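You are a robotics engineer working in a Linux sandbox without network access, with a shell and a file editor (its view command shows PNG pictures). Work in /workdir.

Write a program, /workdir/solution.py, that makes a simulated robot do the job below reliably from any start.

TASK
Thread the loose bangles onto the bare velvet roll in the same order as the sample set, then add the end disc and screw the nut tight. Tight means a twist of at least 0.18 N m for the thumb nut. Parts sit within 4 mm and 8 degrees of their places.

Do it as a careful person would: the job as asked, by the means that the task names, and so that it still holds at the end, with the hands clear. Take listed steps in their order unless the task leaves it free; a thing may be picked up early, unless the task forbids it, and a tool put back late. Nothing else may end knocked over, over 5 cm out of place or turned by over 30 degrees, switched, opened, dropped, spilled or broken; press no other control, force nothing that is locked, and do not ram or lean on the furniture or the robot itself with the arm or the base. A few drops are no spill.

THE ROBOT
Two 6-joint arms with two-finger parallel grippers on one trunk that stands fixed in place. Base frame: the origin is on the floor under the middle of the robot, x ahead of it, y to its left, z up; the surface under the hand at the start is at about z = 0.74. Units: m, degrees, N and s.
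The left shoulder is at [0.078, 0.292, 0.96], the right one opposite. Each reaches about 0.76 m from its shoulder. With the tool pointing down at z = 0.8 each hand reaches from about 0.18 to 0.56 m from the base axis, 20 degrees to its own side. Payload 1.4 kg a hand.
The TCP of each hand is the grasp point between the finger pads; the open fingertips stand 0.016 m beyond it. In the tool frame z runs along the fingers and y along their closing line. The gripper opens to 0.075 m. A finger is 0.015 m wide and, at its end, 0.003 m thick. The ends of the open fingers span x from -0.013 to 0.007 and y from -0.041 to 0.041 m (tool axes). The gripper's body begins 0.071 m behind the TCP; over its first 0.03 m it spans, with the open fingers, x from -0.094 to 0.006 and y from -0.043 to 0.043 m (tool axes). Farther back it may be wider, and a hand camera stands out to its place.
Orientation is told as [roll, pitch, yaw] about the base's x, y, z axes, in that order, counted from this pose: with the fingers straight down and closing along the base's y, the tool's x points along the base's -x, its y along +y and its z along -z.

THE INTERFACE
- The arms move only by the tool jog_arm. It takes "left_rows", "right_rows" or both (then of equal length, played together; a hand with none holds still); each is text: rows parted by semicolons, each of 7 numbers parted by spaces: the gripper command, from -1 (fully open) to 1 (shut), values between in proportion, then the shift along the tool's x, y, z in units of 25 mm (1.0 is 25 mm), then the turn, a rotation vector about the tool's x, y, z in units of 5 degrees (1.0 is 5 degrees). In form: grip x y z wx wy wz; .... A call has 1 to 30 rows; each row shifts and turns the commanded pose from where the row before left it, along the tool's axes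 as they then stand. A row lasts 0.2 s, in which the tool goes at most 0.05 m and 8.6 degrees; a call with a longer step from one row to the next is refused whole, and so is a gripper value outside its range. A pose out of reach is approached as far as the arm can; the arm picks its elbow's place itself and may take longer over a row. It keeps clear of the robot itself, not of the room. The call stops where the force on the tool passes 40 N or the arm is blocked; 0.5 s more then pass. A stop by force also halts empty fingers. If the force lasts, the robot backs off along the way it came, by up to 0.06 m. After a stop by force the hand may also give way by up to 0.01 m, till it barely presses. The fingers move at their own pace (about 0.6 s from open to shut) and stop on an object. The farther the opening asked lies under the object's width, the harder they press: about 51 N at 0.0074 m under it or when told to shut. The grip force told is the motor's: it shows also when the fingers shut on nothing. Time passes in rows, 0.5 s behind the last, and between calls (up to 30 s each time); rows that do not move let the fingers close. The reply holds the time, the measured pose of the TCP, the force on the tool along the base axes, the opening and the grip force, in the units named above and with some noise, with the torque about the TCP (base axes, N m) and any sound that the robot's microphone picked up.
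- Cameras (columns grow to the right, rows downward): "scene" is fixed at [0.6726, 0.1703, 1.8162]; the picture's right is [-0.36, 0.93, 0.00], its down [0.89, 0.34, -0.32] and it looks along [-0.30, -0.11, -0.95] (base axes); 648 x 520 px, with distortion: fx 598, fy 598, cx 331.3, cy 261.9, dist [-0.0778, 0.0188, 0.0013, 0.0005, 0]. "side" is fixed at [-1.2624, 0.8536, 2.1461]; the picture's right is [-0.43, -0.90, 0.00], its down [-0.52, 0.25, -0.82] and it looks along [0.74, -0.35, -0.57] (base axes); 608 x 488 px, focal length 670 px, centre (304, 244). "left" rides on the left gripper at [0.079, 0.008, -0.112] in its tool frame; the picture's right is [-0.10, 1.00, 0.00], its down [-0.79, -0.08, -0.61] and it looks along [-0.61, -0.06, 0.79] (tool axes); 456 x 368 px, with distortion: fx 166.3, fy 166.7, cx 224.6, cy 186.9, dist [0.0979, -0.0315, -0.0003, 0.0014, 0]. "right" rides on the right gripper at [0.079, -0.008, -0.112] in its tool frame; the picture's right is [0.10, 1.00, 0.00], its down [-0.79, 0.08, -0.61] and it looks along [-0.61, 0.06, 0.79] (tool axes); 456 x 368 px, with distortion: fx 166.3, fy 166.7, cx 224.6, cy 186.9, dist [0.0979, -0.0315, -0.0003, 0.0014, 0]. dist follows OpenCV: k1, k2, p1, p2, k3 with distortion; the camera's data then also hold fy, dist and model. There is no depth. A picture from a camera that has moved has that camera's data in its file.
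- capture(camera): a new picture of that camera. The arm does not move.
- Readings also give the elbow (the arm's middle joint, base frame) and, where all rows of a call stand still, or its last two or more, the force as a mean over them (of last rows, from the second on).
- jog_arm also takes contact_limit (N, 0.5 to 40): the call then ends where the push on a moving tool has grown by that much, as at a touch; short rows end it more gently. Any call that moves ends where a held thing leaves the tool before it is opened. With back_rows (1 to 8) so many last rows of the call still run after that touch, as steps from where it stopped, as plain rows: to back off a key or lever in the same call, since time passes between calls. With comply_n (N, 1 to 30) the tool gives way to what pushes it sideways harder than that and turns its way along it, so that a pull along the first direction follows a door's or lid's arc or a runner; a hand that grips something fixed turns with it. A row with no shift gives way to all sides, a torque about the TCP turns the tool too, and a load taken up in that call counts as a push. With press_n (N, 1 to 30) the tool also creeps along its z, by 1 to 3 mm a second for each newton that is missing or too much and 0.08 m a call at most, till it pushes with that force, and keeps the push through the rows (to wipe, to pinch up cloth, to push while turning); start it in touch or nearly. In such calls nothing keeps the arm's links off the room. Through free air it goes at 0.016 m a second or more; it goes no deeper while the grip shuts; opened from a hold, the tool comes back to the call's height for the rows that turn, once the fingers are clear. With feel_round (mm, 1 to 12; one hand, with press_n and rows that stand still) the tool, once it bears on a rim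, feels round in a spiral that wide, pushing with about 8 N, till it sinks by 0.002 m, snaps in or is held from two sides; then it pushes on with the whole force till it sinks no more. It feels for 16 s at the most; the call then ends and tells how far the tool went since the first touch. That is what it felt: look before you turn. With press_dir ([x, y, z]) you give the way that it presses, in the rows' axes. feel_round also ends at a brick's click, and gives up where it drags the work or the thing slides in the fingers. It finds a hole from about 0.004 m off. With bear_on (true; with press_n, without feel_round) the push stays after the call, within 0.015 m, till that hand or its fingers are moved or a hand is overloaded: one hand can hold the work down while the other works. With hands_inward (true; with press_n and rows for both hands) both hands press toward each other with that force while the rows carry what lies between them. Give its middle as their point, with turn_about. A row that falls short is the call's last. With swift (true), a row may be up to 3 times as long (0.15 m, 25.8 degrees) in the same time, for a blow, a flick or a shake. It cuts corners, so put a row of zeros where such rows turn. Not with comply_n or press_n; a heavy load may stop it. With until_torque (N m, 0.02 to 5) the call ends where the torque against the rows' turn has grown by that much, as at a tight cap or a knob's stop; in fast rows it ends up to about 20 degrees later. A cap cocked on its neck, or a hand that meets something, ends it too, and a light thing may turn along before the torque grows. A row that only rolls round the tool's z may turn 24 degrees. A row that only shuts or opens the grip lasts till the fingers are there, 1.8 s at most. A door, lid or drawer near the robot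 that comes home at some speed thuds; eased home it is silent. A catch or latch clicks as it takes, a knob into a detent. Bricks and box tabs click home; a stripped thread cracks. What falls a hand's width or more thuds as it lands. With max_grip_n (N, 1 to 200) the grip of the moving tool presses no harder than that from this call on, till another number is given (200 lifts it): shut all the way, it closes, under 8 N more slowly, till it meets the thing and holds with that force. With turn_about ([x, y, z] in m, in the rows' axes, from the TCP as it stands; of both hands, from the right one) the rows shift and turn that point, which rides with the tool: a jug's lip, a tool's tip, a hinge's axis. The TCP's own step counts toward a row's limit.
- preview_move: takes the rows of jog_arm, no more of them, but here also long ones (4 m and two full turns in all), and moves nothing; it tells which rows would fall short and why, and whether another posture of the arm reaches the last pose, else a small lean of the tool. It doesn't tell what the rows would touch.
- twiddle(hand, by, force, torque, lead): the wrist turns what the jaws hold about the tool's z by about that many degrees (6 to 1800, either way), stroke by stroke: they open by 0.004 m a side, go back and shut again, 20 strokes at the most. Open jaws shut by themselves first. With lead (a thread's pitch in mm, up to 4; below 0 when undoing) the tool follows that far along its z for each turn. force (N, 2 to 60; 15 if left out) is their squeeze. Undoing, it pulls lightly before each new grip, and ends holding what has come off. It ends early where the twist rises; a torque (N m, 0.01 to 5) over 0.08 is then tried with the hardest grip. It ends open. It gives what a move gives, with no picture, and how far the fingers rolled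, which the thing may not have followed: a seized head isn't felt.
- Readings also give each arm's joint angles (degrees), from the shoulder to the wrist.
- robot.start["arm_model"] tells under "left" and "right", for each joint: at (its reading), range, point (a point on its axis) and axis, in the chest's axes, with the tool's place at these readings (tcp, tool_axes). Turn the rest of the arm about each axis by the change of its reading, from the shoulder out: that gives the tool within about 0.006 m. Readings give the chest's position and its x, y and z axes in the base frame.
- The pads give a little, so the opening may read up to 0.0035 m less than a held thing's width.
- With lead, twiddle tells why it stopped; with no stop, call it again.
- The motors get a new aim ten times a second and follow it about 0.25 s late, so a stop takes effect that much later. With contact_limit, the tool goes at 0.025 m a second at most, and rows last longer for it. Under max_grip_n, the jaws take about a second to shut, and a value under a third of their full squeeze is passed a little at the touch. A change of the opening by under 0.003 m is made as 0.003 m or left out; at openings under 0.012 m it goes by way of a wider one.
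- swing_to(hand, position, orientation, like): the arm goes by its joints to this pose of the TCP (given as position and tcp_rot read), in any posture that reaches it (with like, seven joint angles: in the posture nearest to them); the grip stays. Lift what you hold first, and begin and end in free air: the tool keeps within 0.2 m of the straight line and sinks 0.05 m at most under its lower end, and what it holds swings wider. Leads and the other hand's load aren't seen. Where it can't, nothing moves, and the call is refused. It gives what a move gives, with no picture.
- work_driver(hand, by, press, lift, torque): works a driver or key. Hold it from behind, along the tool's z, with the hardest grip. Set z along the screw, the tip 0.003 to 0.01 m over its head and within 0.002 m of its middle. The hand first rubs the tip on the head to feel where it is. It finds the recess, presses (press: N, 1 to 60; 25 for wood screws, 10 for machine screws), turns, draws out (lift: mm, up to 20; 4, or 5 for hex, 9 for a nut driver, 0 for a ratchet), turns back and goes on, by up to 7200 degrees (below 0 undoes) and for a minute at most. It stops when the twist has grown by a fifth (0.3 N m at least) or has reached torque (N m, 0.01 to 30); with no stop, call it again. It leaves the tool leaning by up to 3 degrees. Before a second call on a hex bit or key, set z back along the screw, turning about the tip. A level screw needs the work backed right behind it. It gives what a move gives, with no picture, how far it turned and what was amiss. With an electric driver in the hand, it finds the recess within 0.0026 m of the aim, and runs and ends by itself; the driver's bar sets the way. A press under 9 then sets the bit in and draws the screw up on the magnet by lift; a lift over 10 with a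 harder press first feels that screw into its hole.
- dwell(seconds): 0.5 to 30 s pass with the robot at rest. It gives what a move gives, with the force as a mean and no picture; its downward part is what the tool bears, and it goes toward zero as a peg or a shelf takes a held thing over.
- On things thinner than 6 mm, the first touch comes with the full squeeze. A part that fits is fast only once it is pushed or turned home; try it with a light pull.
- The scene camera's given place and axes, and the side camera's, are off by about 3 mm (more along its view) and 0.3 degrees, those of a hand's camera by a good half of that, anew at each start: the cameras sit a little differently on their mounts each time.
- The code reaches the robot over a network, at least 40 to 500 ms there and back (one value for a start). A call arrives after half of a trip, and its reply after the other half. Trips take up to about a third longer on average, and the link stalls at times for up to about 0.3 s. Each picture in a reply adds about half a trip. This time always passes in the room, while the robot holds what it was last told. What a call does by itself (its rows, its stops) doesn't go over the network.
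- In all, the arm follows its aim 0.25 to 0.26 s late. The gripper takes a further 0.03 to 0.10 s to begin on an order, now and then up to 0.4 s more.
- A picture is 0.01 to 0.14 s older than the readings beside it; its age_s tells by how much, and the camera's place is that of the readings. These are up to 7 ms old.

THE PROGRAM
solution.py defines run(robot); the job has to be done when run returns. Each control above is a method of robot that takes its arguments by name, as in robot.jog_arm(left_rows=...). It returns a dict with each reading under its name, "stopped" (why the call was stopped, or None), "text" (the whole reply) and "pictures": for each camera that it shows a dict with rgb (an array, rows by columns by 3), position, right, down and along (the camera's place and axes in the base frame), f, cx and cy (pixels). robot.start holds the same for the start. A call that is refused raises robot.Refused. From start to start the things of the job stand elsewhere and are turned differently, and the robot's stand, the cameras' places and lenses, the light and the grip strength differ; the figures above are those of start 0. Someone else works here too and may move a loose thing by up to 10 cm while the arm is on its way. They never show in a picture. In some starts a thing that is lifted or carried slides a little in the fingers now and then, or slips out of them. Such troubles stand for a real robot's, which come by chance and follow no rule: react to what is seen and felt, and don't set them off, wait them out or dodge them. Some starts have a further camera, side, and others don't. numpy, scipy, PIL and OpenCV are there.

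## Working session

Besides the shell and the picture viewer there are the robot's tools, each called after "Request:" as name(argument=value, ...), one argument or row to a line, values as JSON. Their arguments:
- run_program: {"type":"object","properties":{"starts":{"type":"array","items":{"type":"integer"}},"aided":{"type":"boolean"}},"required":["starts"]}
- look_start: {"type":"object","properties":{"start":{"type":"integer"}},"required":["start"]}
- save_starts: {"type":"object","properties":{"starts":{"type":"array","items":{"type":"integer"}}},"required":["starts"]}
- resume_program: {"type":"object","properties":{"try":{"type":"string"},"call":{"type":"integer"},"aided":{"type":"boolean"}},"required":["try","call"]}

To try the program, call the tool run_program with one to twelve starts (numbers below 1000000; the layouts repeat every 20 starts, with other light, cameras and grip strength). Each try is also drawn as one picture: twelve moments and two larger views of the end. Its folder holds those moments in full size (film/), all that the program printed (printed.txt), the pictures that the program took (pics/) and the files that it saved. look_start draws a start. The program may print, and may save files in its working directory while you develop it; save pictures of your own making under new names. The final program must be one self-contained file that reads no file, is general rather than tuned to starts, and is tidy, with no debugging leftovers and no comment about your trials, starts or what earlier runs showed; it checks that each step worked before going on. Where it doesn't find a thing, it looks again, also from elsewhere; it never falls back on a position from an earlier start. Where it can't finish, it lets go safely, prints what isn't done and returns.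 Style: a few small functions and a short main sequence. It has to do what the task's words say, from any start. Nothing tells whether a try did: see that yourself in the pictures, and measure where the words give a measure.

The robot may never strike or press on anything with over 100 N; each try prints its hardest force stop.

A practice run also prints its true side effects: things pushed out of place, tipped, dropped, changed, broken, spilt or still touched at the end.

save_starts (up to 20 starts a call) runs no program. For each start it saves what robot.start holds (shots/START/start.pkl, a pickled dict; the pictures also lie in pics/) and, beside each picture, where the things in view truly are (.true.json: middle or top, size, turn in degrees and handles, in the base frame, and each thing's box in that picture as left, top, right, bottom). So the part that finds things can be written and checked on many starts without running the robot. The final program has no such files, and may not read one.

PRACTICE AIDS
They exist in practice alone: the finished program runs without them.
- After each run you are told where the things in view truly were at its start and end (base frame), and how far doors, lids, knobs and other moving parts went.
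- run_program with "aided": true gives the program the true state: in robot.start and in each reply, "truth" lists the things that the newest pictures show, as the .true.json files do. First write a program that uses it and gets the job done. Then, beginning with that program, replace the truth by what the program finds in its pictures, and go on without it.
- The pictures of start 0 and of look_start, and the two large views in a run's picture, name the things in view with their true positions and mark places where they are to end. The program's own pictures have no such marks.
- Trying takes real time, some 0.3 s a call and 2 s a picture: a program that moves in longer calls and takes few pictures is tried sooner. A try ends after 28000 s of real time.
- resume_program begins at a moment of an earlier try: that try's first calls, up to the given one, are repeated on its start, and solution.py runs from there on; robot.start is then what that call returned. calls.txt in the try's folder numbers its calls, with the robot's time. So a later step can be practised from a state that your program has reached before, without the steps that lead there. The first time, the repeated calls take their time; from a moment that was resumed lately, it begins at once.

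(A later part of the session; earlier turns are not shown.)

```bash
cd /workdir && ls -la . src dev && wc -l src/*.py && cat src/00*.py src/10*.py src/20*.py
```

```text
.:
total 128
drwxr-xr-x 11 agent agent  4096 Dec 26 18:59 .
drwxr-xr-x 22 root  root   4096 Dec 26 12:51 ..
drwxr-xr-x  2 agent agent  4096 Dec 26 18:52 __pycache__
drwxr-xr-x  2 agent agent  4096 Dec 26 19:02 dev
drwxr-xr-x  2 agent agent  4096 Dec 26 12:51 pics
drwxr-xr-x 63 agent agent  4096 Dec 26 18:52 runs
drwxr-xr-x 42 agent agent  4096 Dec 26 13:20 shots
-rw-r--r--  1 agent agent 74600 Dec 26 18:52 solution.py
drwxr-xr-x  2 agent agent  4096 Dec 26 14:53 src
drwxr-xr-x  2 agent agent  4096 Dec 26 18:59 src_ctx5
drwxr-xr-x  3 agent agent  4096 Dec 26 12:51 start0
drwxr-xr-x  2 agent agent  4096 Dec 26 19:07 view

dev:
total 146712
drwxr-xr-x  2 agent agent      4096 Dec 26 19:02 .
drwxr-xr-x 11 agent agent      4096 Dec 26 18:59 ..
-rw-r--r--  1 agent agent      9879 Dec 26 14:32 a1.pkl
-rw-r--r--  1 agent agent      1839 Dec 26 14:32 a1.py
-rw-r--r--  1 agent agent       972 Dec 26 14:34 a2.py
-rw-r--r--  1 agent agent       892 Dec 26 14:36 a3.py
-rw-r--r--  1 agent agent      1200 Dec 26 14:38 a4.py
-rw-r--r--  1 agent agent      1036 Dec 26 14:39 a5.py
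-rw-r--r--  1 agent agent       776 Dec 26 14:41 a6.py
-rw-r--r--  1 agent agent      1097 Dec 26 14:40 a7.py
-rw-r--r--  1 agent agent      1428 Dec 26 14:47 b1.py
-rw-r--r--  1 agent agent      1428 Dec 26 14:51 b1b.py
-rw-r--r--  1 agent agent       779 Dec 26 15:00 b2.py
-rw-r--r--  1 agent agent       524 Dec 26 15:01 b3.py
-rw-r--r--  1 agent agent   5101192 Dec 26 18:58 body.pkl
-rw-r--r--  1 agent agent       148 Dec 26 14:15 build.sh
-rw-r--r--  1 agent agent       495 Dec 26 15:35 c1.py
-rw-r--r--  1 agent agent      1961 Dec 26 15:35 c2.py
-rw-r--r--  1 agent agent       513 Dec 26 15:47 c3.py
-rw-r--r--  1 agent agent      2772 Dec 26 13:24 cal.py
-rw-r--r--  1 agent agent      2839 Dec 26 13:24 cal2.py
-rw-r--r--  1 agent agent   3589015 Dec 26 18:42 cols.pkl
-rw-r--r--  1 agent agent       951 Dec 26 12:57 crop.py
-rw-r--r--  1 agent agent       718 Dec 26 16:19 d1.py
-rw-r--r--  1 agent agent       559 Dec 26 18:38 d2.py
-rw-r--r--  1 agent agent      4589 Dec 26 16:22 dbg.py
-rw-r--r--  1 agent agent      1908 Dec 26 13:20 det.py
-rw-r--r--  1 agent agent      1249 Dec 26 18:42 e1.py
-rw-r--r--  1 agent agent      1564 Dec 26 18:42 e2.py
-rw-r--r--  1 agent agent       997 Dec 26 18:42 e3.py
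-rw-r--r--  1 agent agent      1357 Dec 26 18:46 e4.py
-rw-r--r--  1 agent agent       885 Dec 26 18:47 e5.py
-rw-r--r--  1 agent agent      1656 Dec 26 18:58 e6.py
-rw-r--r--  1 agent agent      1379 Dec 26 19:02 e7.py
-rw-r--r--  1 agent agent       373 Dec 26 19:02 ed.py
-rw-r--r--  1 agent agent      3172 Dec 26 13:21 fit.py
-rw-r--r--  1 agent agent      2149 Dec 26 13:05 kin.py
-rw-r--r--  1 agent agent      2094 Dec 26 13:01 lib0.py
-rw-r--r--  1 agent agent      5677 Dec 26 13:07 lib1.py
-rw-r--r--  1 agent agent     10388 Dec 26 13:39 lib2.py
-rw-r--r--  1 agent agent       608 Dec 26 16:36 modes.py
-rw-r--r--  1 agent agent       356 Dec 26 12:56 mont.py
-rwxr-xr-x  1 agent agent       142 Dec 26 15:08 o.sh
-rw-r--r--  1 agent agent      1892 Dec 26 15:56 off.py
-rw-r--r--  1 agent agent      2770 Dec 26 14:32 oracle.py
-rw-r--r--  1 agent agent       202 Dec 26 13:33 out.sh
-rwxr-xr-x  1 agent agent       323 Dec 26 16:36 q.sh
-rw-r--r--  1 agent agent      1994 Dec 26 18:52 rec.py
-rw-r--r--  1 agent agent       905 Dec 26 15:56 sh.py
-rw-r--r--  1 agent agent       444 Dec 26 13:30 sheet.py
-rw-r--r--  1 agent agent 141235749 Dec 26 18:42 strips.pkl
-rw-r--r--  1 agent agent       666 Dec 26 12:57 summ.py
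-rw-r--r--  1 agent agent      1029 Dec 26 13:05 t1.py
-rw-r--r--  1 agent agent       472 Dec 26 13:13 t2.py
-rw-r--r--  1 agent agent       407 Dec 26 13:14 t3.py
-rw-r--r--  1 agent agent       830 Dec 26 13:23 t4.py
-rw-r--r--  1 agent agent       792 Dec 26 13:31 t5.py
-rw-r--r--  1 agent agent      1714 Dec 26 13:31 t6.py
-rw-r--r--  1 agent agent       647 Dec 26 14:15 tk.py
-rw-r--r--  1 agent agent       566 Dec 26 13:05 v1.py
-rw-r--r--  1 agent agent      1786 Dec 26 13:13 vis.py
-rw-r--r--  1 agent agent      1640 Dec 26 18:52 x_body.py
-rw-r--r--  1 agent agent      3679 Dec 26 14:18 x_collect.py
-rw-r--r--  1 agent agent      2931 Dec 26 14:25 x_fr.py
-rw-r--r--  1 agent agent      1133 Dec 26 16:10 x_settle.py
-rw-r--r--  1 agent agent      1288 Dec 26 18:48 x_short.py
-rw-r--r--  1 agent agent      1857 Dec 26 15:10 x_squeeze.py
-rw-r--r--  1 agent agent       761 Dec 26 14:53 x_survey.py
-rw-r--r--  1 agent agent       343 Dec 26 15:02 x_thread.py
-rw-r--r--  1 agent agent       951 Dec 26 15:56 x_tol.py

src:
total 84
drwxr-xr-x  2 agent agent  4096 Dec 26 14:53 .
drwxr-xr-x 11 agent agent  4096 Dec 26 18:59 ..
-rw-r--r--  1 agent agent  4068 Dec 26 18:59 10_geometry.py
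-rw-r--r--  1 agent agent  5564 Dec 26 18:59 20_shapes.py
-rw-r--r--  1 agent agent 15163 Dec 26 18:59 30_vision.py
-rw-r--r--  1 agent agent  5287 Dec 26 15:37 40_world.py
-rw-r--r--  1 agent agent 15399 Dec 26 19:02 50_arm.py
-rw-r--r--  1 agent agent 21948 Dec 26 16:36 60_job.py
   94 src/10_geometry.py
  107 src/20_shapes.py
  273 src/30_vision.py
  105 src/40_world.py
  280 src/50_arm.py
  504 src/60_job.py
 1363 total
import contextlib
import copy
import functools
from collections import Counter, namedtuple

import cv2
import numpy as np
from scipy import ndimage
from scipy.spatial.transform import Rotation

X, Y, UP = np.eye(3)


# ---------------------------------------------------------------- geometry

def unit(v):
    return v / (np.linalg.norm(v, axis=-1, keepdims=True) + 1e-12)


def turn(axis, degrees=1.0):
    """Rotation matrices about an axis; any number of angles or axes at once."""
    vector = np.asarray(axis) * np.radians(degrees)[..., None]
    return Rotation.from_rotvec(vector.reshape(-1, 3)).as_matrix().reshape(*vector.shape, 3)


def apply(R, v):
    return (R @ np.asarray(v)[..., None])[..., 0]


def tool_axes(yaw, lean, roll=0.0):
    """Tool orientation: fingers down, leaning forward by `lean`, facing `yaw`."""
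    return turn(UP, yaw) @ turn(-Y, lean) @ turn(X, roll) @ np.diag([-1.0, 1.0, -1.0])


def heading(v):
    return np.degrees(np.arctan2(v[..., 1], v[..., 0]))


def apart(a, b):
    """Level distance between places."""
    return np.linalg.norm((a - b)[..., :2], axis=-1)


def angle(a, b):
    return np.degrees(np.arccos(np.clip(a @ b, -1, 1)))


class Chain:
    """Closed-form kinematics of one arm, with its lengths and limits taken from the arm model."""

    def __init__(self, model, chest):
        real = np.any(model["axis"], axis=1)
        point, axis = np.array(model["point"])[real] + chest, unit(np.array(model["axis"])[real])
        tcp, R = np.array(model["tcp"]) + chest, Rotation.from_matrix(np.transpose(model["tool_axes"])).as_matrix()
        wrist = point[5] + axis[5] * ((point[4] - point[5]) @ axis[5])
        self.wrist = R.T @ (wrist - tcp)
        self.shoulder = np.array([*point[0, :2], point[1, 2]])
        self.out, self.upper, self.fore, self.neck = np.linalg.norm(
            [point[1] - self.shoulder, point[2] - point[1], point[3] - point[2], wrist - point[3]], axis=1)
        sense = np.sign([axis[0, 2], 1, 1, 1, axis[4] @ np.cross(axis[1], UP), axis[5] @ R[:, 2]])
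        room = (np.array(model["range"])[real].T - np.array(model["at"])[real]) * sense
        self.low, self.high = np.sort(room, axis=0) + self.angles(tcp, R)
        self.low[2] = max(self.low[2], 15.0)  # keep the elbow from stretching fully

    def joints(self, q):
        """Where the elbow, the forearm's end and the wrist are."""
        swing, lift, bend, nod = np.moveaxis(q[..., :4], -1, 0)
        elbow = self.out * X + self.upper * apply(turn(Y, lift), X)
        end = elbow + self.fore * apply(turn(Y, lift + bend), X)
        wrist = end - self.neck * apply(turn(Y, lift + bend + nod), UP)
        return self.shoulder + apply(turn(UP, swing), np.array([elbow, end, wrist]))

    def pose(self, q):
        R = tool_axes(q[..., 0], -q[..., 1:4].sum(-1), q[..., 4]) @ turn(UP, q[..., 5])
        return self.joints(q)[2] - apply(R, self.wrist), R

    def angles(self, p, R):
        """Joint angles for a pose of the tool; NaN where it is out of reach."""
        wrist = p + apply(R, self.wrist) - self.shoulder
        swing = heading(wrist)
        R = turn(UP, -swing) @ R
        side, lean = np.arcsin(R[..., 1, 2]), np.arctan2(R[..., 0, 2], -R[..., 2, 2])
        across = np.cos(lean)[..., None] * R[..., 0, :] + np.sin(lean)[..., None] * R[..., 2, :]
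        r = np.hypot(wrist[..., 0], wrist[..., 1]) - self.out - self.neck * np.sin(lean)
        z = wrist[..., 2] + self.neck * np.cos(lean)
        with np.errstate(invalid="ignore"):
            bend = np.arccos((r * r + z * z - self.upper ** 2 - self.fore ** 2) / (2 * self.upper * self.fore))
        lift = -np.arctan2(z, r) - np.arctan2(self.fore * np.sin(bend), self.upper + self.fore * np.cos(bend))
        roll = np.arctan2(across[..., 1], -across[..., 0])
        return np.degrees(np.stack([np.radians(swing), lift, bend, -lift - bend - lean, side, roll], -1))

    def margin(self, q):
        """Degrees left to the nearest joint limit."""
        return np.nan_to_num(np.minimum(q - self.low, self.high - q).min(-1), nan=-99.0)


# ---------------------------------------------------------------- shapes of the parts

BOARD = 0.751  # height of the board that the work stands on
PLATFORM = np.array([0.16, 0.44, 0.852])  # upper front corner of the robot's platform
BASE_TOP, ROLL_TOP, STUD_TOP = 0.016, 0.161, 0.180  # above the roll's foot
HEIGHT = dict(gold=0.010, pearl=0.010, green=0.010, blue=0.012, teal=0.012, ruby=0.024, disc=0.010, nut=0.020)
BANGLES = list(HEIGHT)[:6]


@functools.cache
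def circle(count):
    return apply(turn(UP, (np.arange(count) + 0.5) * 360 / count), X)


def frame(axis):
    x = unit(np.cross(Y, axis))
    return np.column_stack([x, np.cross(axis, x), axis])


class Shape:
    """A turned solid, given by the corners (radius, height; mm) of its section, counter-clockwise."""

    def __init__(self, *corners):
        self.corner = np.array(corners) / 1000
        self.edge = np.roll(self.corner, -1, axis=0) - self.corner
        self.normal = unit(self.edge[:, ::-1] * [1, -1])
        self.section = np.zeros((2400, 600), np.uint8)  # 0.1 mm cells, from 30 mm below the origin
        cv2.fillPoly(self.section, [np.int32((self.corner + [0, 0.03]) * 1e4)], 1)
        self.section = cv2.erode(self.section, np.ones((7, 7)))
        self.squeeze = np.eye(3)

    def squeezed(self, way, share):
        """This solid narrowed to a share of its width along a direction in the room."""
        shape = copy.copy(self)
        shape.squeeze = np.eye(3) + (share - 1) * np.outer(way, way)
        return shape

    def hides(self, points, eye):
        """Which points have this solid between them and the eye, all in the solid's frame."""
        way, (wide, high) = unit(eye - points), self.corner.max(0)
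        level = np.hypot(way[:, 0], way[:, 1]) + 1e-6
        nearest = -(points * way)[:, :2].sum(1) / level ** 2
        enter = np.maximum(nearest - wide / level, 0.001)
        leave = np.minimum(nearest + wide / level, (high - points[:, 2]) / np.maximum(way[:, 2], 1e-6))
        ray = points[:, None] + np.linspace(enter, np.maximum(enter, leave), 40, axis=1)[..., None] * way[:, None]
        r, z = np.int32(np.hypot(ray[..., 0], ray[..., 1]) * 1e4), np.int32((ray[..., 2] + 0.03) * 1e4)
        return self.section[z.clip(0, 2399), r.clip(0, 599)].any(1)

    def facing(self, around, eye):
        """For each face and direction round the axis: does it face the eye?"""
        return self.normal[:, :1] * (around @ eye) + self.normal[:, 1:] * eye[2] > (self.normal * self.corner).sum(1)[:, None]

    def outline(self, eye):
        """Points, tangents (with the solid on their left) and weights of the edges seen from the eye."""
        parts = []
        for i, ((r, z), (dr, dz), (nr, nz)) in enumerate(zip(self.corner, self.edge, self.normal)):
            if r > 0:
                around = circle(int(16 + 900 * r))
                before, after = 1 * self.facing(around, eye)[[i - 1, i]]
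                crease = 0.4 * (self.normal[i - 1] @ self.normal[i] < 0.7)
                parts.append((around * r + z * UP, np.cross(UP, around) * (2 * after - 1)[:, None],
                              np.array([0, 1, crease])[before + after]))
            graze = (nr * r + nz * (z - eye[2])) / (nr * np.hypot(*eye[:2]) + 1e-12)
            if r + dr > 0 and abs(graze) < 1:
                count = int(1 + abs(dz) / (0.0015 + 0.1 * r))
                t = ((np.arange(count) + 0.5) / count)[:, None]
                for side in (1, -1):
                    way = turn(UP, heading(eye) + side * np.degrees(np.arccos(graze))) @ X
                    parts.append((way * (r + dr * t) + UP * (z + dz * t), side * (way * dr + UP * dz) + 0 * t, np.ones(count)))
        points, tangents, weights = (np.concatenate(part) for part in zip(*parts))
        seen = (weights > 0) & ~self.hides(points, eye)
        return points[seen], unit(tangents[seen]), weights[seen]

    def surface(self, eye):
        """Points on the faces seen from the eye."""
        around, middle = circle(32), self.corner + self.edge / 2
        points = middle[:, :1, None] * around + middle[:, 1:, None] * UP
        sight = unit(eye - points)
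        square = self.normal[:, :1] * (sight * around).sum(-1) + self.normal[:, 1:] * sight[..., 2]
        points = points[(square * np.linalg.norm(self.edge, axis=1)[:, None] > 0.002) & (middle[:, :1] > 0)]
        return points[~self.hides(points, eye)]


def tube(inner, outer, height):
    return Shape((inner, -height / 2), (outer, -height / 2), (outer, height / 2), (inner, height / 2))


NUT = [(14, -10), (14, 3), (11.5, 4), (11, 7), (7, 9.5), (0, 10)]
SHAPES = dict(gold=tube(26.9, 30.6, 8.5), pearl=tube(26.9, 30.5, 8), green=tube(26.8, 30.1, 8.6), blue=tube(27, 30.5, 10.5),
              teal=tube(27, 30.5, 10.5), ruby=tube(26.5, 29.8, 22), disc=tube(4.5, 28.7, 9.5), nut=Shape((0, -10), *NUT))


@functools.cache
def stand(*parts):
    """A roll on its base with these parts on it."""
    top = 16 + 1000 * sum(HEIGHT[kind] for kind in parts if kind in BANGLES)
    corners = [(0, 0), (55, 0), (54.7, 16)] + [(30.4, 16), (30.4, top)] * bool(parts) + [(25.8, top)]
    corners += [(25.8, 150)] * (top < 149) + [(17, 161)] + [(28.7, 161.5), (28.7, 171)] * ("disc" in parts)
    if "nut" in parts:
        return Shape(*corners, *((r, z + 181.5) for r, z in NUT))
    return Shape(*corners, (3.6, corners[-1][1]), (3.6, 179), (0, 179))


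FINGER_SHAPE = Shape((0, -2), (9, -2), (24, 60), (0, 60))  # wraps a finger, from its tip up
FULL = ("gold",) * 13 + ("disc", "nut")  # any finished set has this outlinecat: 'src/00*.py': No such file or directory
```

```bash
cd /workdir && cat src/30*.py
```

```text
# ---------------------------------------------------------------- seeing

def camera_pose(picture):
    axes = np.column_stack([picture["right"], picture["down"], picture["along"]])
    return np.array(picture["position"], float), Rotation.from_matrix(axes).as_matrix()


class View:
    """A hand camera's picture together with where the camera and the tool really were."""

    def __init__(self, picture, arm):
        eye, axes = camera_pose(picture)
        R = axes @ arm.mount[1].T
        self.q = arm.chain.angles(eye - R @ arm.mount[0], R)
        (self.eye, self.axes), self.tool, self.gap = arm.camera(self.q), arm.true(self.q), picture["gap"]
        self.rgb = picture["rgb"].astype(np.float32) + 12
        self.focal = np.array([picture["f"], picture.get("fy", picture["f"])])
        self.middle, self.lens = np.array([picture["cx"], picture["cy"]]), picture.get("dist", np.zeros(5))
        self.world, self.screens = arm.world, arm.world.screens()  # (shape, centre, axis) of solids that may stand in the way

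    def pixel(self, points):
        local = (points - self.eye) @ self.axes
        x, y = np.moveaxis(local[..., :2] / np.maximum(local[..., 2:], 1e-3), -1, 0)
        k1, k2, p1, p2, k3 = self.lens
        r2 = np.minimum(x * x + y * y, 3.2)
        grow = 1 + r2 * (k1 + r2 * (k2 + r2 * k3))
        bent = [x * grow + 2 * p1 * x * y + p2 * (r2 + 2 * x * x), y * grow + p1 * (r2 + 2 * y * y) + 2 * p2 * x * y]
        return np.stack(bent, -1) * self.focal + self.middle

    def read(self, pixels):
        grid = pixels.reshape(-1, pixels.shape[-2], 2).astype(np.float32)
        values = cv2.remap(self.rgb, grid, None, cv2.INTER_CUBIC, borderMode=cv2.BORDER_REPLICATE)
        return np.maximum(values, 8).reshape(*pixels.shape[:-1], 3)

    def colours(self, points):
        """Logarithms of red, green and blue at points in the room."""
        return np.log(self.read(self.pixel(points)))

    def framed(self, points):
        """Which points lie inside the picture and not behind the gripper or the platform."""
        pixels = self.pixel(points)
        inside = ((pixels > 2) & (pixels < np.array(self.rgb.shape[1::-1]) - 3)).all(-1)
        eye, ray = (self.eye - self.tool[0]) @ self.tool[1], (points - self.eye) @ self.tool[1]
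        with np.errstate(all="ignore"):
            _, y, z = np.moveaxis(eye + ray * (0.007 - eye[0]) / ray[..., :1], -1, 0)
        beside = abs(y) - self.gap / 2
        finger = (z < 0.022) & (beside > -0.002 - 0.3 * (0.016 - z).clip(0)) & (beside < 0.006 + 0.5 * (0.016 - z))
        over = points + (self.eye - points) * ((PLATFORM[2] - points[..., 2:]) / (self.eye[2] - points[..., 2:])).clip(0, 1)
        return inside & (abs(over[..., :2]) > PLATFORM[:2] + 0.004).any(-1) & ~((ray[..., 0] < 0) & (finger | (z < -0.04)))

    def shows(self, points):
        seen = self.framed(points)
        for shape, centre, axis in self.screens:
            seen &= ~shape.hides((points - centre) @ frame(axis), (self.eye - centre) @ frame(axis))
        return seen


def edges(view, shape, centre, axis):
    """A shape's edges that the picture can show, counted from its centre, and their share of all its edges."""
    R = shape.squeeze @ frame(axis)
    points, tangents, weights = shape.outline(np.linalg.solve(R, view.eye - centre))
    seen = view.shows(centre + points @ R.T)
    return points[seen] @ R.T, tangents[seen] @ R.T, weights[seen], weights[seen].sum() / weights.sum()


def tints(view, shape, centre, axis):
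    """Colours found on a shape's faces, darkest first."""
    R = shape.squeeze @ frame(axis)
    points = centre + shape.surface(np.linalg.solve(R, view.eye - centre)) @ R.T
    seen = view.shows(points)
    colours = view.colours(points[seen] if seen.any() else centre[None])
    return colours[np.argsort(colours.sum(1))]


def edge_strength(view, points, tangents, weights, reach, own):
    """Contrast across edges, for every half pixel up to `reach` beside them.

    Given the thing's `own` colour, its contours count only where they lead from the background to that colour.
    """
    pixels = view.pixel(points)
    along = unit(view.pixel(points + 1e-4 * tangents) - pixels)
    across, offsets = along[:, ::-1] * [1, -1], np.arange(-reach - 0.5, reach + 0.6, 0.5)
    line = pixels[:, None] + offsets[:, None] * across[:, None]
    profile = sum(view.read(line + shift * along[:, None]) for shift in (-1, 0, 1)) / 3
    level = profile.mean(1, keepdims=True) / 2 + profile.mean((1, 2), keepdims=True) / 2
    change = (profile[:, 2:] - profile[:, :-2]) / level
    strength = np.linalg.norm(change, axis=-1)
    if own is not None:
        strength *= ((change * (np.exp(own) - profile[:, :2].mean(1, keepdims=True))).sum(-1) > 0) | (weights < 1)[:, None]
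    return pixels, across, offsets[1:-1], strength


def fit(view, shape, centre, axis=UP, slack=0.02, sway=10.0, rise=None, widths=(2, 1.5, 1, 0.7), plain=True):
    """Slide a shape onto its edges in the picture; returns centre, axis and how well they show (0 to 1).

    `slack` and `rise` (m) and `sway` (degrees) tell how far off the first guess may be; `plain` things have one colour.
    """
    trust = np.diag(np.array([slack, slack, rise or slack, np.radians(sway), np.radians(sway)]) ** -2.0)
    start, R0, moved = centre, frame(axis), np.zeros(5)
    for width in widths:
        local, tangents, weights, share = edges(view, shape, centre, axis)
        if share < 0.2:
            return centre, axis, 0.0
        R, own = np.eye(3), np.median(tints(view, shape, centre, axis), axis=0) if plain else None
        for _ in range(3):
            points = centre + local @ R.T
            pixels, across, offsets, strength = edge_strength(view, points, tangents @ R.T, weights, np.ceil(3 * width), own)
            vote = (strength + 0.01) ** 3 * np.exp(-(offsets / width) ** 2 / 2)
            off = vote @ offsets / vote.sum(1)
            weight = weights * np.minimum(4 * strength[:, abs(offsets) <= width].max(1), 1) / (1 + (off / width) ** 2)
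            ways = [X, Y, UP, np.cross(R0[:, 0], points - centre), np.cross(R0[:, 1], points - centre)]
            J = np.column_stack([((view.pixel(points + 1e-4 * way) - pixels) * across).sum(1) * 1e4 for way in ways])
            moved += np.linalg.solve(J.T * weight @ J + trust, J.T * weight @ off - trust @ moved)
            centre, tip = start + moved[:3], turn(R0[:, :2] @ np.degrees(moved[3:]))
            R, axis = turn(np.cross(axis, tip @ R0[:, 2]), 180 / np.pi) @ R, tip @ R0[:, 2]
    _, _, offsets, strength = edge_strength(view, centre + local @ R.T, tangents @ R.T, weights, 2.5, own)
    sharp = (strength[:, abs(offsets) < 0.6].max(1) - 0.02).clip(0) / (strength.max(1) + 0.02)
    return centre, axis, (sharp ** 2) @ weights / weights.sum() * min(1, 0.3 + share)


def round_things(view, height, on, off, cell=0.003):
    """Places on a level plane where a circle of radius `on` differs all round from the radii `off`."""
    grid = np.stack(np.meshgrid(np.arange(0.1, 0.78, cell), np.arange(-0.66, 0.66, cell), [height], indexing="ij"), -1)[:, :, 0]
    top = cv2.GaussianBlur(view.colours(grid), (0, 0), 0.6)
    seen = view.framed(grid) & (unit(view.eye - grid)[..., 2] > 0.5)

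    def shifted(by):
        return cv2.warpAffine(top, np.array([[1, 0, -by[1] / cell], [0, 1, -by[0] / cell]]), top.shape[1::-1])

    contrast = []
    for way in circle(16):
        here = shifted(way * on)
        steps = np.array([here - shifted(way * r) for r in off])
        contrast.append(steps.min(0).clip(0) + steps.max(0).clip(None, 0))
    contrast = np.array(contrast)
    score = np.sort((contrast * unit(contrast.mean(0))).sum(-1), axis=0)[3:9].mean(0)
    score *= ndimage.uniform_filter(seen * 1.0, int(2 * on / cell) + 3) > 0.85
    peaks = (score == ndimage.maximum_filter(score, 11)) & (score > 0.04)
    return grid[peaks][np.argsort(-score[peaks])]


Sight = namedtuple("Sight", "kind centre axis quality")
HUES = dict(blue=108, teal=173, green=228, gold=281)  # directions from grey, by (red, blue) against green
PATTERNS = dict(green=(0.028, (0.016, 0.041)), ruby=(0.028, (0.05,)), disc=(0.019, (0.041,)), nut=(0.006, (0.024,)))


def hue(colour):
    return colour[..., [0, 2]] - colour[..., 1:2] - [0.09, -0.16]


def is_velvet(colour):
    red, blue = np.moveaxis(hue(colour), -1, 0)
    return (red > 0.05) & (blue > 0.15 - 0.2 * red) & (blue < 0.5)


def named(view, kind, centre, axis):
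    """What a thing with the outline of `kind` is, by its colour; None if it is none of the parts."""
    colours = tints(view, SHAPES[kind], centre, axis)
    dark, light = np.median(colours[:len(colours) // 2 + 1], axis=0), colours[len(colours) * 3 // 4]
    ground = np.median(view.colours(centre + circle(16) * (0.025 if kind == "nut" else 0.045)), axis=0)
    shade = hue(dark) - hue(ground) * min(0.7, np.exp((dark - ground).mean())) * (kind in BANGLES)  # blur mixes the ground in
    strength, nearest = max((shade @ (turn(UP, way) @ X)[:2], name) for name, way in HUES.items())
    if kind == "nut":
        return kind if strength > 0.25 and nearest == "gold" else None
    inside = np.median(view.colours(centre + circle(12) @ frame(axis).T * 0.01), axis=0)
    solid = np.linalg.norm(inside - light) < 0.5 * np.linalg.norm(inside - ground)
    brown = min(hue(light)[0], hue(dark)[0]) > 0.04 and -0.3 < hue(light)[1] < 0.12 and (light - ground).mean() < -0.1
    if solid and brown:
        return "disc"
    faint = max(0.15, 0.055 / np.linalg.norm(view.eye - centre)) + 0.1 * (nearest == "blue")
    if strength > faint and (dark - ground).mean() < -0.2:
        return nearest
    return "ruby" if (dark - ground).mean() < -0.5 else "pearl" if (light - ground).mean() > -0.1 else None


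def recognise(view, kind, centre, axis=UP):
    """Fit a part from about here; if its colour tells of another kind, fit that one."""
    for _ in range(2):
        centre, axis, quality = fit(view, SHAPES[kind], centre, axis, sway=1 if kind == "nut" else 12)
        likely = quality and abs(centre[2] - BOARD) < 0.05 and axis[2] > 0.8 and unit(view.eye - centre) @ axis > 0.35
        name = named(view, kind, centre, axis) if likely else None
        if name in (kind, None):
            break
        kind = name
    return Sight(kind, centre, axis, quality * (name == kind))


def recognise_tilted(view, kind, centre):
    """The best fit of a part that may lie flat or aslant."""
    axes = [UP] + list(unit(UP + 0.3 * circle(5))) * (kind != "nut")
    return max((recognise(view, kind, centre, axis) for axis in axes), key=lambda sight: sight.quality)


def loose_parts(view, patterns=tuple(PATTERNS), known=()):
    """All parts that show well in a picture."""
    sights = list(known)
    for kind in patterns:
        for guess in round_things(view, BOARD + HEIGHT[kind] / 2 - 0.002, *PATTERNS[kind])[:12]:
            if view.shows(guess + circle(8) * 0.02).mean() > 0.6 and all(apart(guess, s.centre) > 0.04 or s.quality < 0.7 for s in sights):
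                sights.append((recognise_tilted if kind == "ruby" else recognise)(view, kind, guess))
    found = []
    for sight in sorted(sights, key=lambda s: -s.quality):
        if sight.quality > 0.52 and all(apart(sight.centre, s.centre) > 0.035 for s in found):
            found.append(sight)
    return found


def velvet_profile(view, roll):
    """Heights up the front of a stand, and the share of each that shows bare velvet."""
    heights = np.arange(0.008, 0.160, 0.001)[:, None, None]
    ways = apply(turn(UP, heading(view.eye - roll.centre) + np.linspace(-40, 40, 17)), X)
    points = roll.centre + heights * roll.axis + np.interp(heights, [0.15, ROLL_TOP], [0.0258, 0.017]) * ways
    return heights.ravel(), np.where(view.framed(points), is_velvet(view.colours(points)), 0.5).mean(1)


def stack_top(view, roll):
    """The height above the roll's foot at which the bangles end."""
    heights, bare = velvet_profile(view, roll)
    return heights[np.argmin(np.cumsum(bare - 0.5))]


def fit_stand(view, kind, foot, parts=(), sway=4):
    """Fit the roll (carrying `parts`) or the sample set from about here."""
    shape = stand(*(parts if kind == "roll" else FULL))
    return Sight(kind, *fit(view, shape, foot, sway=sway, widths=(3, 2, 1.5, 1, 0.7), plain=False))


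def recognise_stand(view, kind, foot):
    """Fit a stand that is not on the map yet; only the roll shows velvet."""
    sight = fit_stand(view, kind, foot)
    velvet = velvet_profile(view, sight)[1][60:140].mean()
    return sight._replace(quality=sight.quality * (velvet > 0.6 if kind == "roll" else velvet < 0.35))


def stand_guesses(view):
    """Where a round base shows, or a nut or stud on top of a stand."""
    bases, tops = round_things(view, BOARD + 0.012, 0.046, (0.066,)), round_things(view, BOARD + 0.168, 0.02, (0.04,))
    return np.vstack([bases[:4], tops[:3]]) * [1, 1, 0] + BOARD * UP


def caught_bangle(view, roll, kind):
    """The best fit of a bangle that hangs aslant on the roll's top; its quality counts only as far as it hides the velvet."""
    view.screens, sights = [(stand(), roll.centre, roll.axis)], []
    for tilt, height in (17, 0.142), (32, 0.143), (41, 0.146):
        for way in circle(8):
            axis, off = turn(np.cross(roll.axis, way), tilt) @ roll.axis, 0.027 * (1 - np.cos(np.radians(tilt)))
            guess = roll.centre + (height + HEIGHT[kind] * 0.4) * roll.axis + off * way
            centre, axis, quality = fit(view, SHAPES[kind], guess, axis, slack=0.002, sway=6, widths=(2, 1.2, 0.7))
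            sights.append(Sight(kind, centre, axis, quality * (1 - is_velvet(tints(view, SHAPES[kind], centre, axis)).mean())))
    return max(sights, key=lambda sight: sight.quality)


BANDS = dict(gold=(0.22, -0.76, -0.27), teal=(-0.7, 0.07, -0.5), pearl=(-0.03, -0.02, 0.18), blue=(-0.28, 0.72, -0.5),
             green=(-0.6, -0.59, -0.48), ruby=(0.28, -0.1, -0.2), velvet=(0.35, 0.25, -0.15), base=(0.15, -0.06, 0))  # hue, lightness


def read_stack(view, foot, axis):
    """The bangles on a roll, bottom first: the run of known heights that best explains its bands of colour."""
    ways = apply(turn(UP, heading(view.eye - foot) + np.linspace(-40, 40, 31)), X)
    colours = view.colours(foot + np.arange(0.0105, 0.159, 0.001)[:, None, None] * axis + 0.03 * ways).mean(1)
    wood = view.colours(foot + BASE_TOP * axis + 0.041 * ways).mean()
    rows = np.column_stack([hue(colours), 0.6 * (colours.mean(1) - wood)])
    cost = {kind: np.append(0, np.linalg.norm(rows - band, axis=1).clip(0, 0.7).cumsum()) for kind, band in BANDS.items()}
    best = {row: (cost["base"][row], ()) for row in range(14)}
    for row in range(len(rows)):
        for kind in BANGLES if row in best else ():
            for end in round(HEIGHT[kind] * 1000) + row + np.arange(-1, 3):
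                if end <= len(rows):
                    option = best[row][0] + cost[kind][end] - cost[kind][row] + 0.5, best[row][1] + (kind,)
                    best[end] = min(best.get(end, option), option)
    return min((value + cost["velvet"][-1] - cost["velvet"][row], kinds) for row, (value, kinds) in best.items())[1]
```

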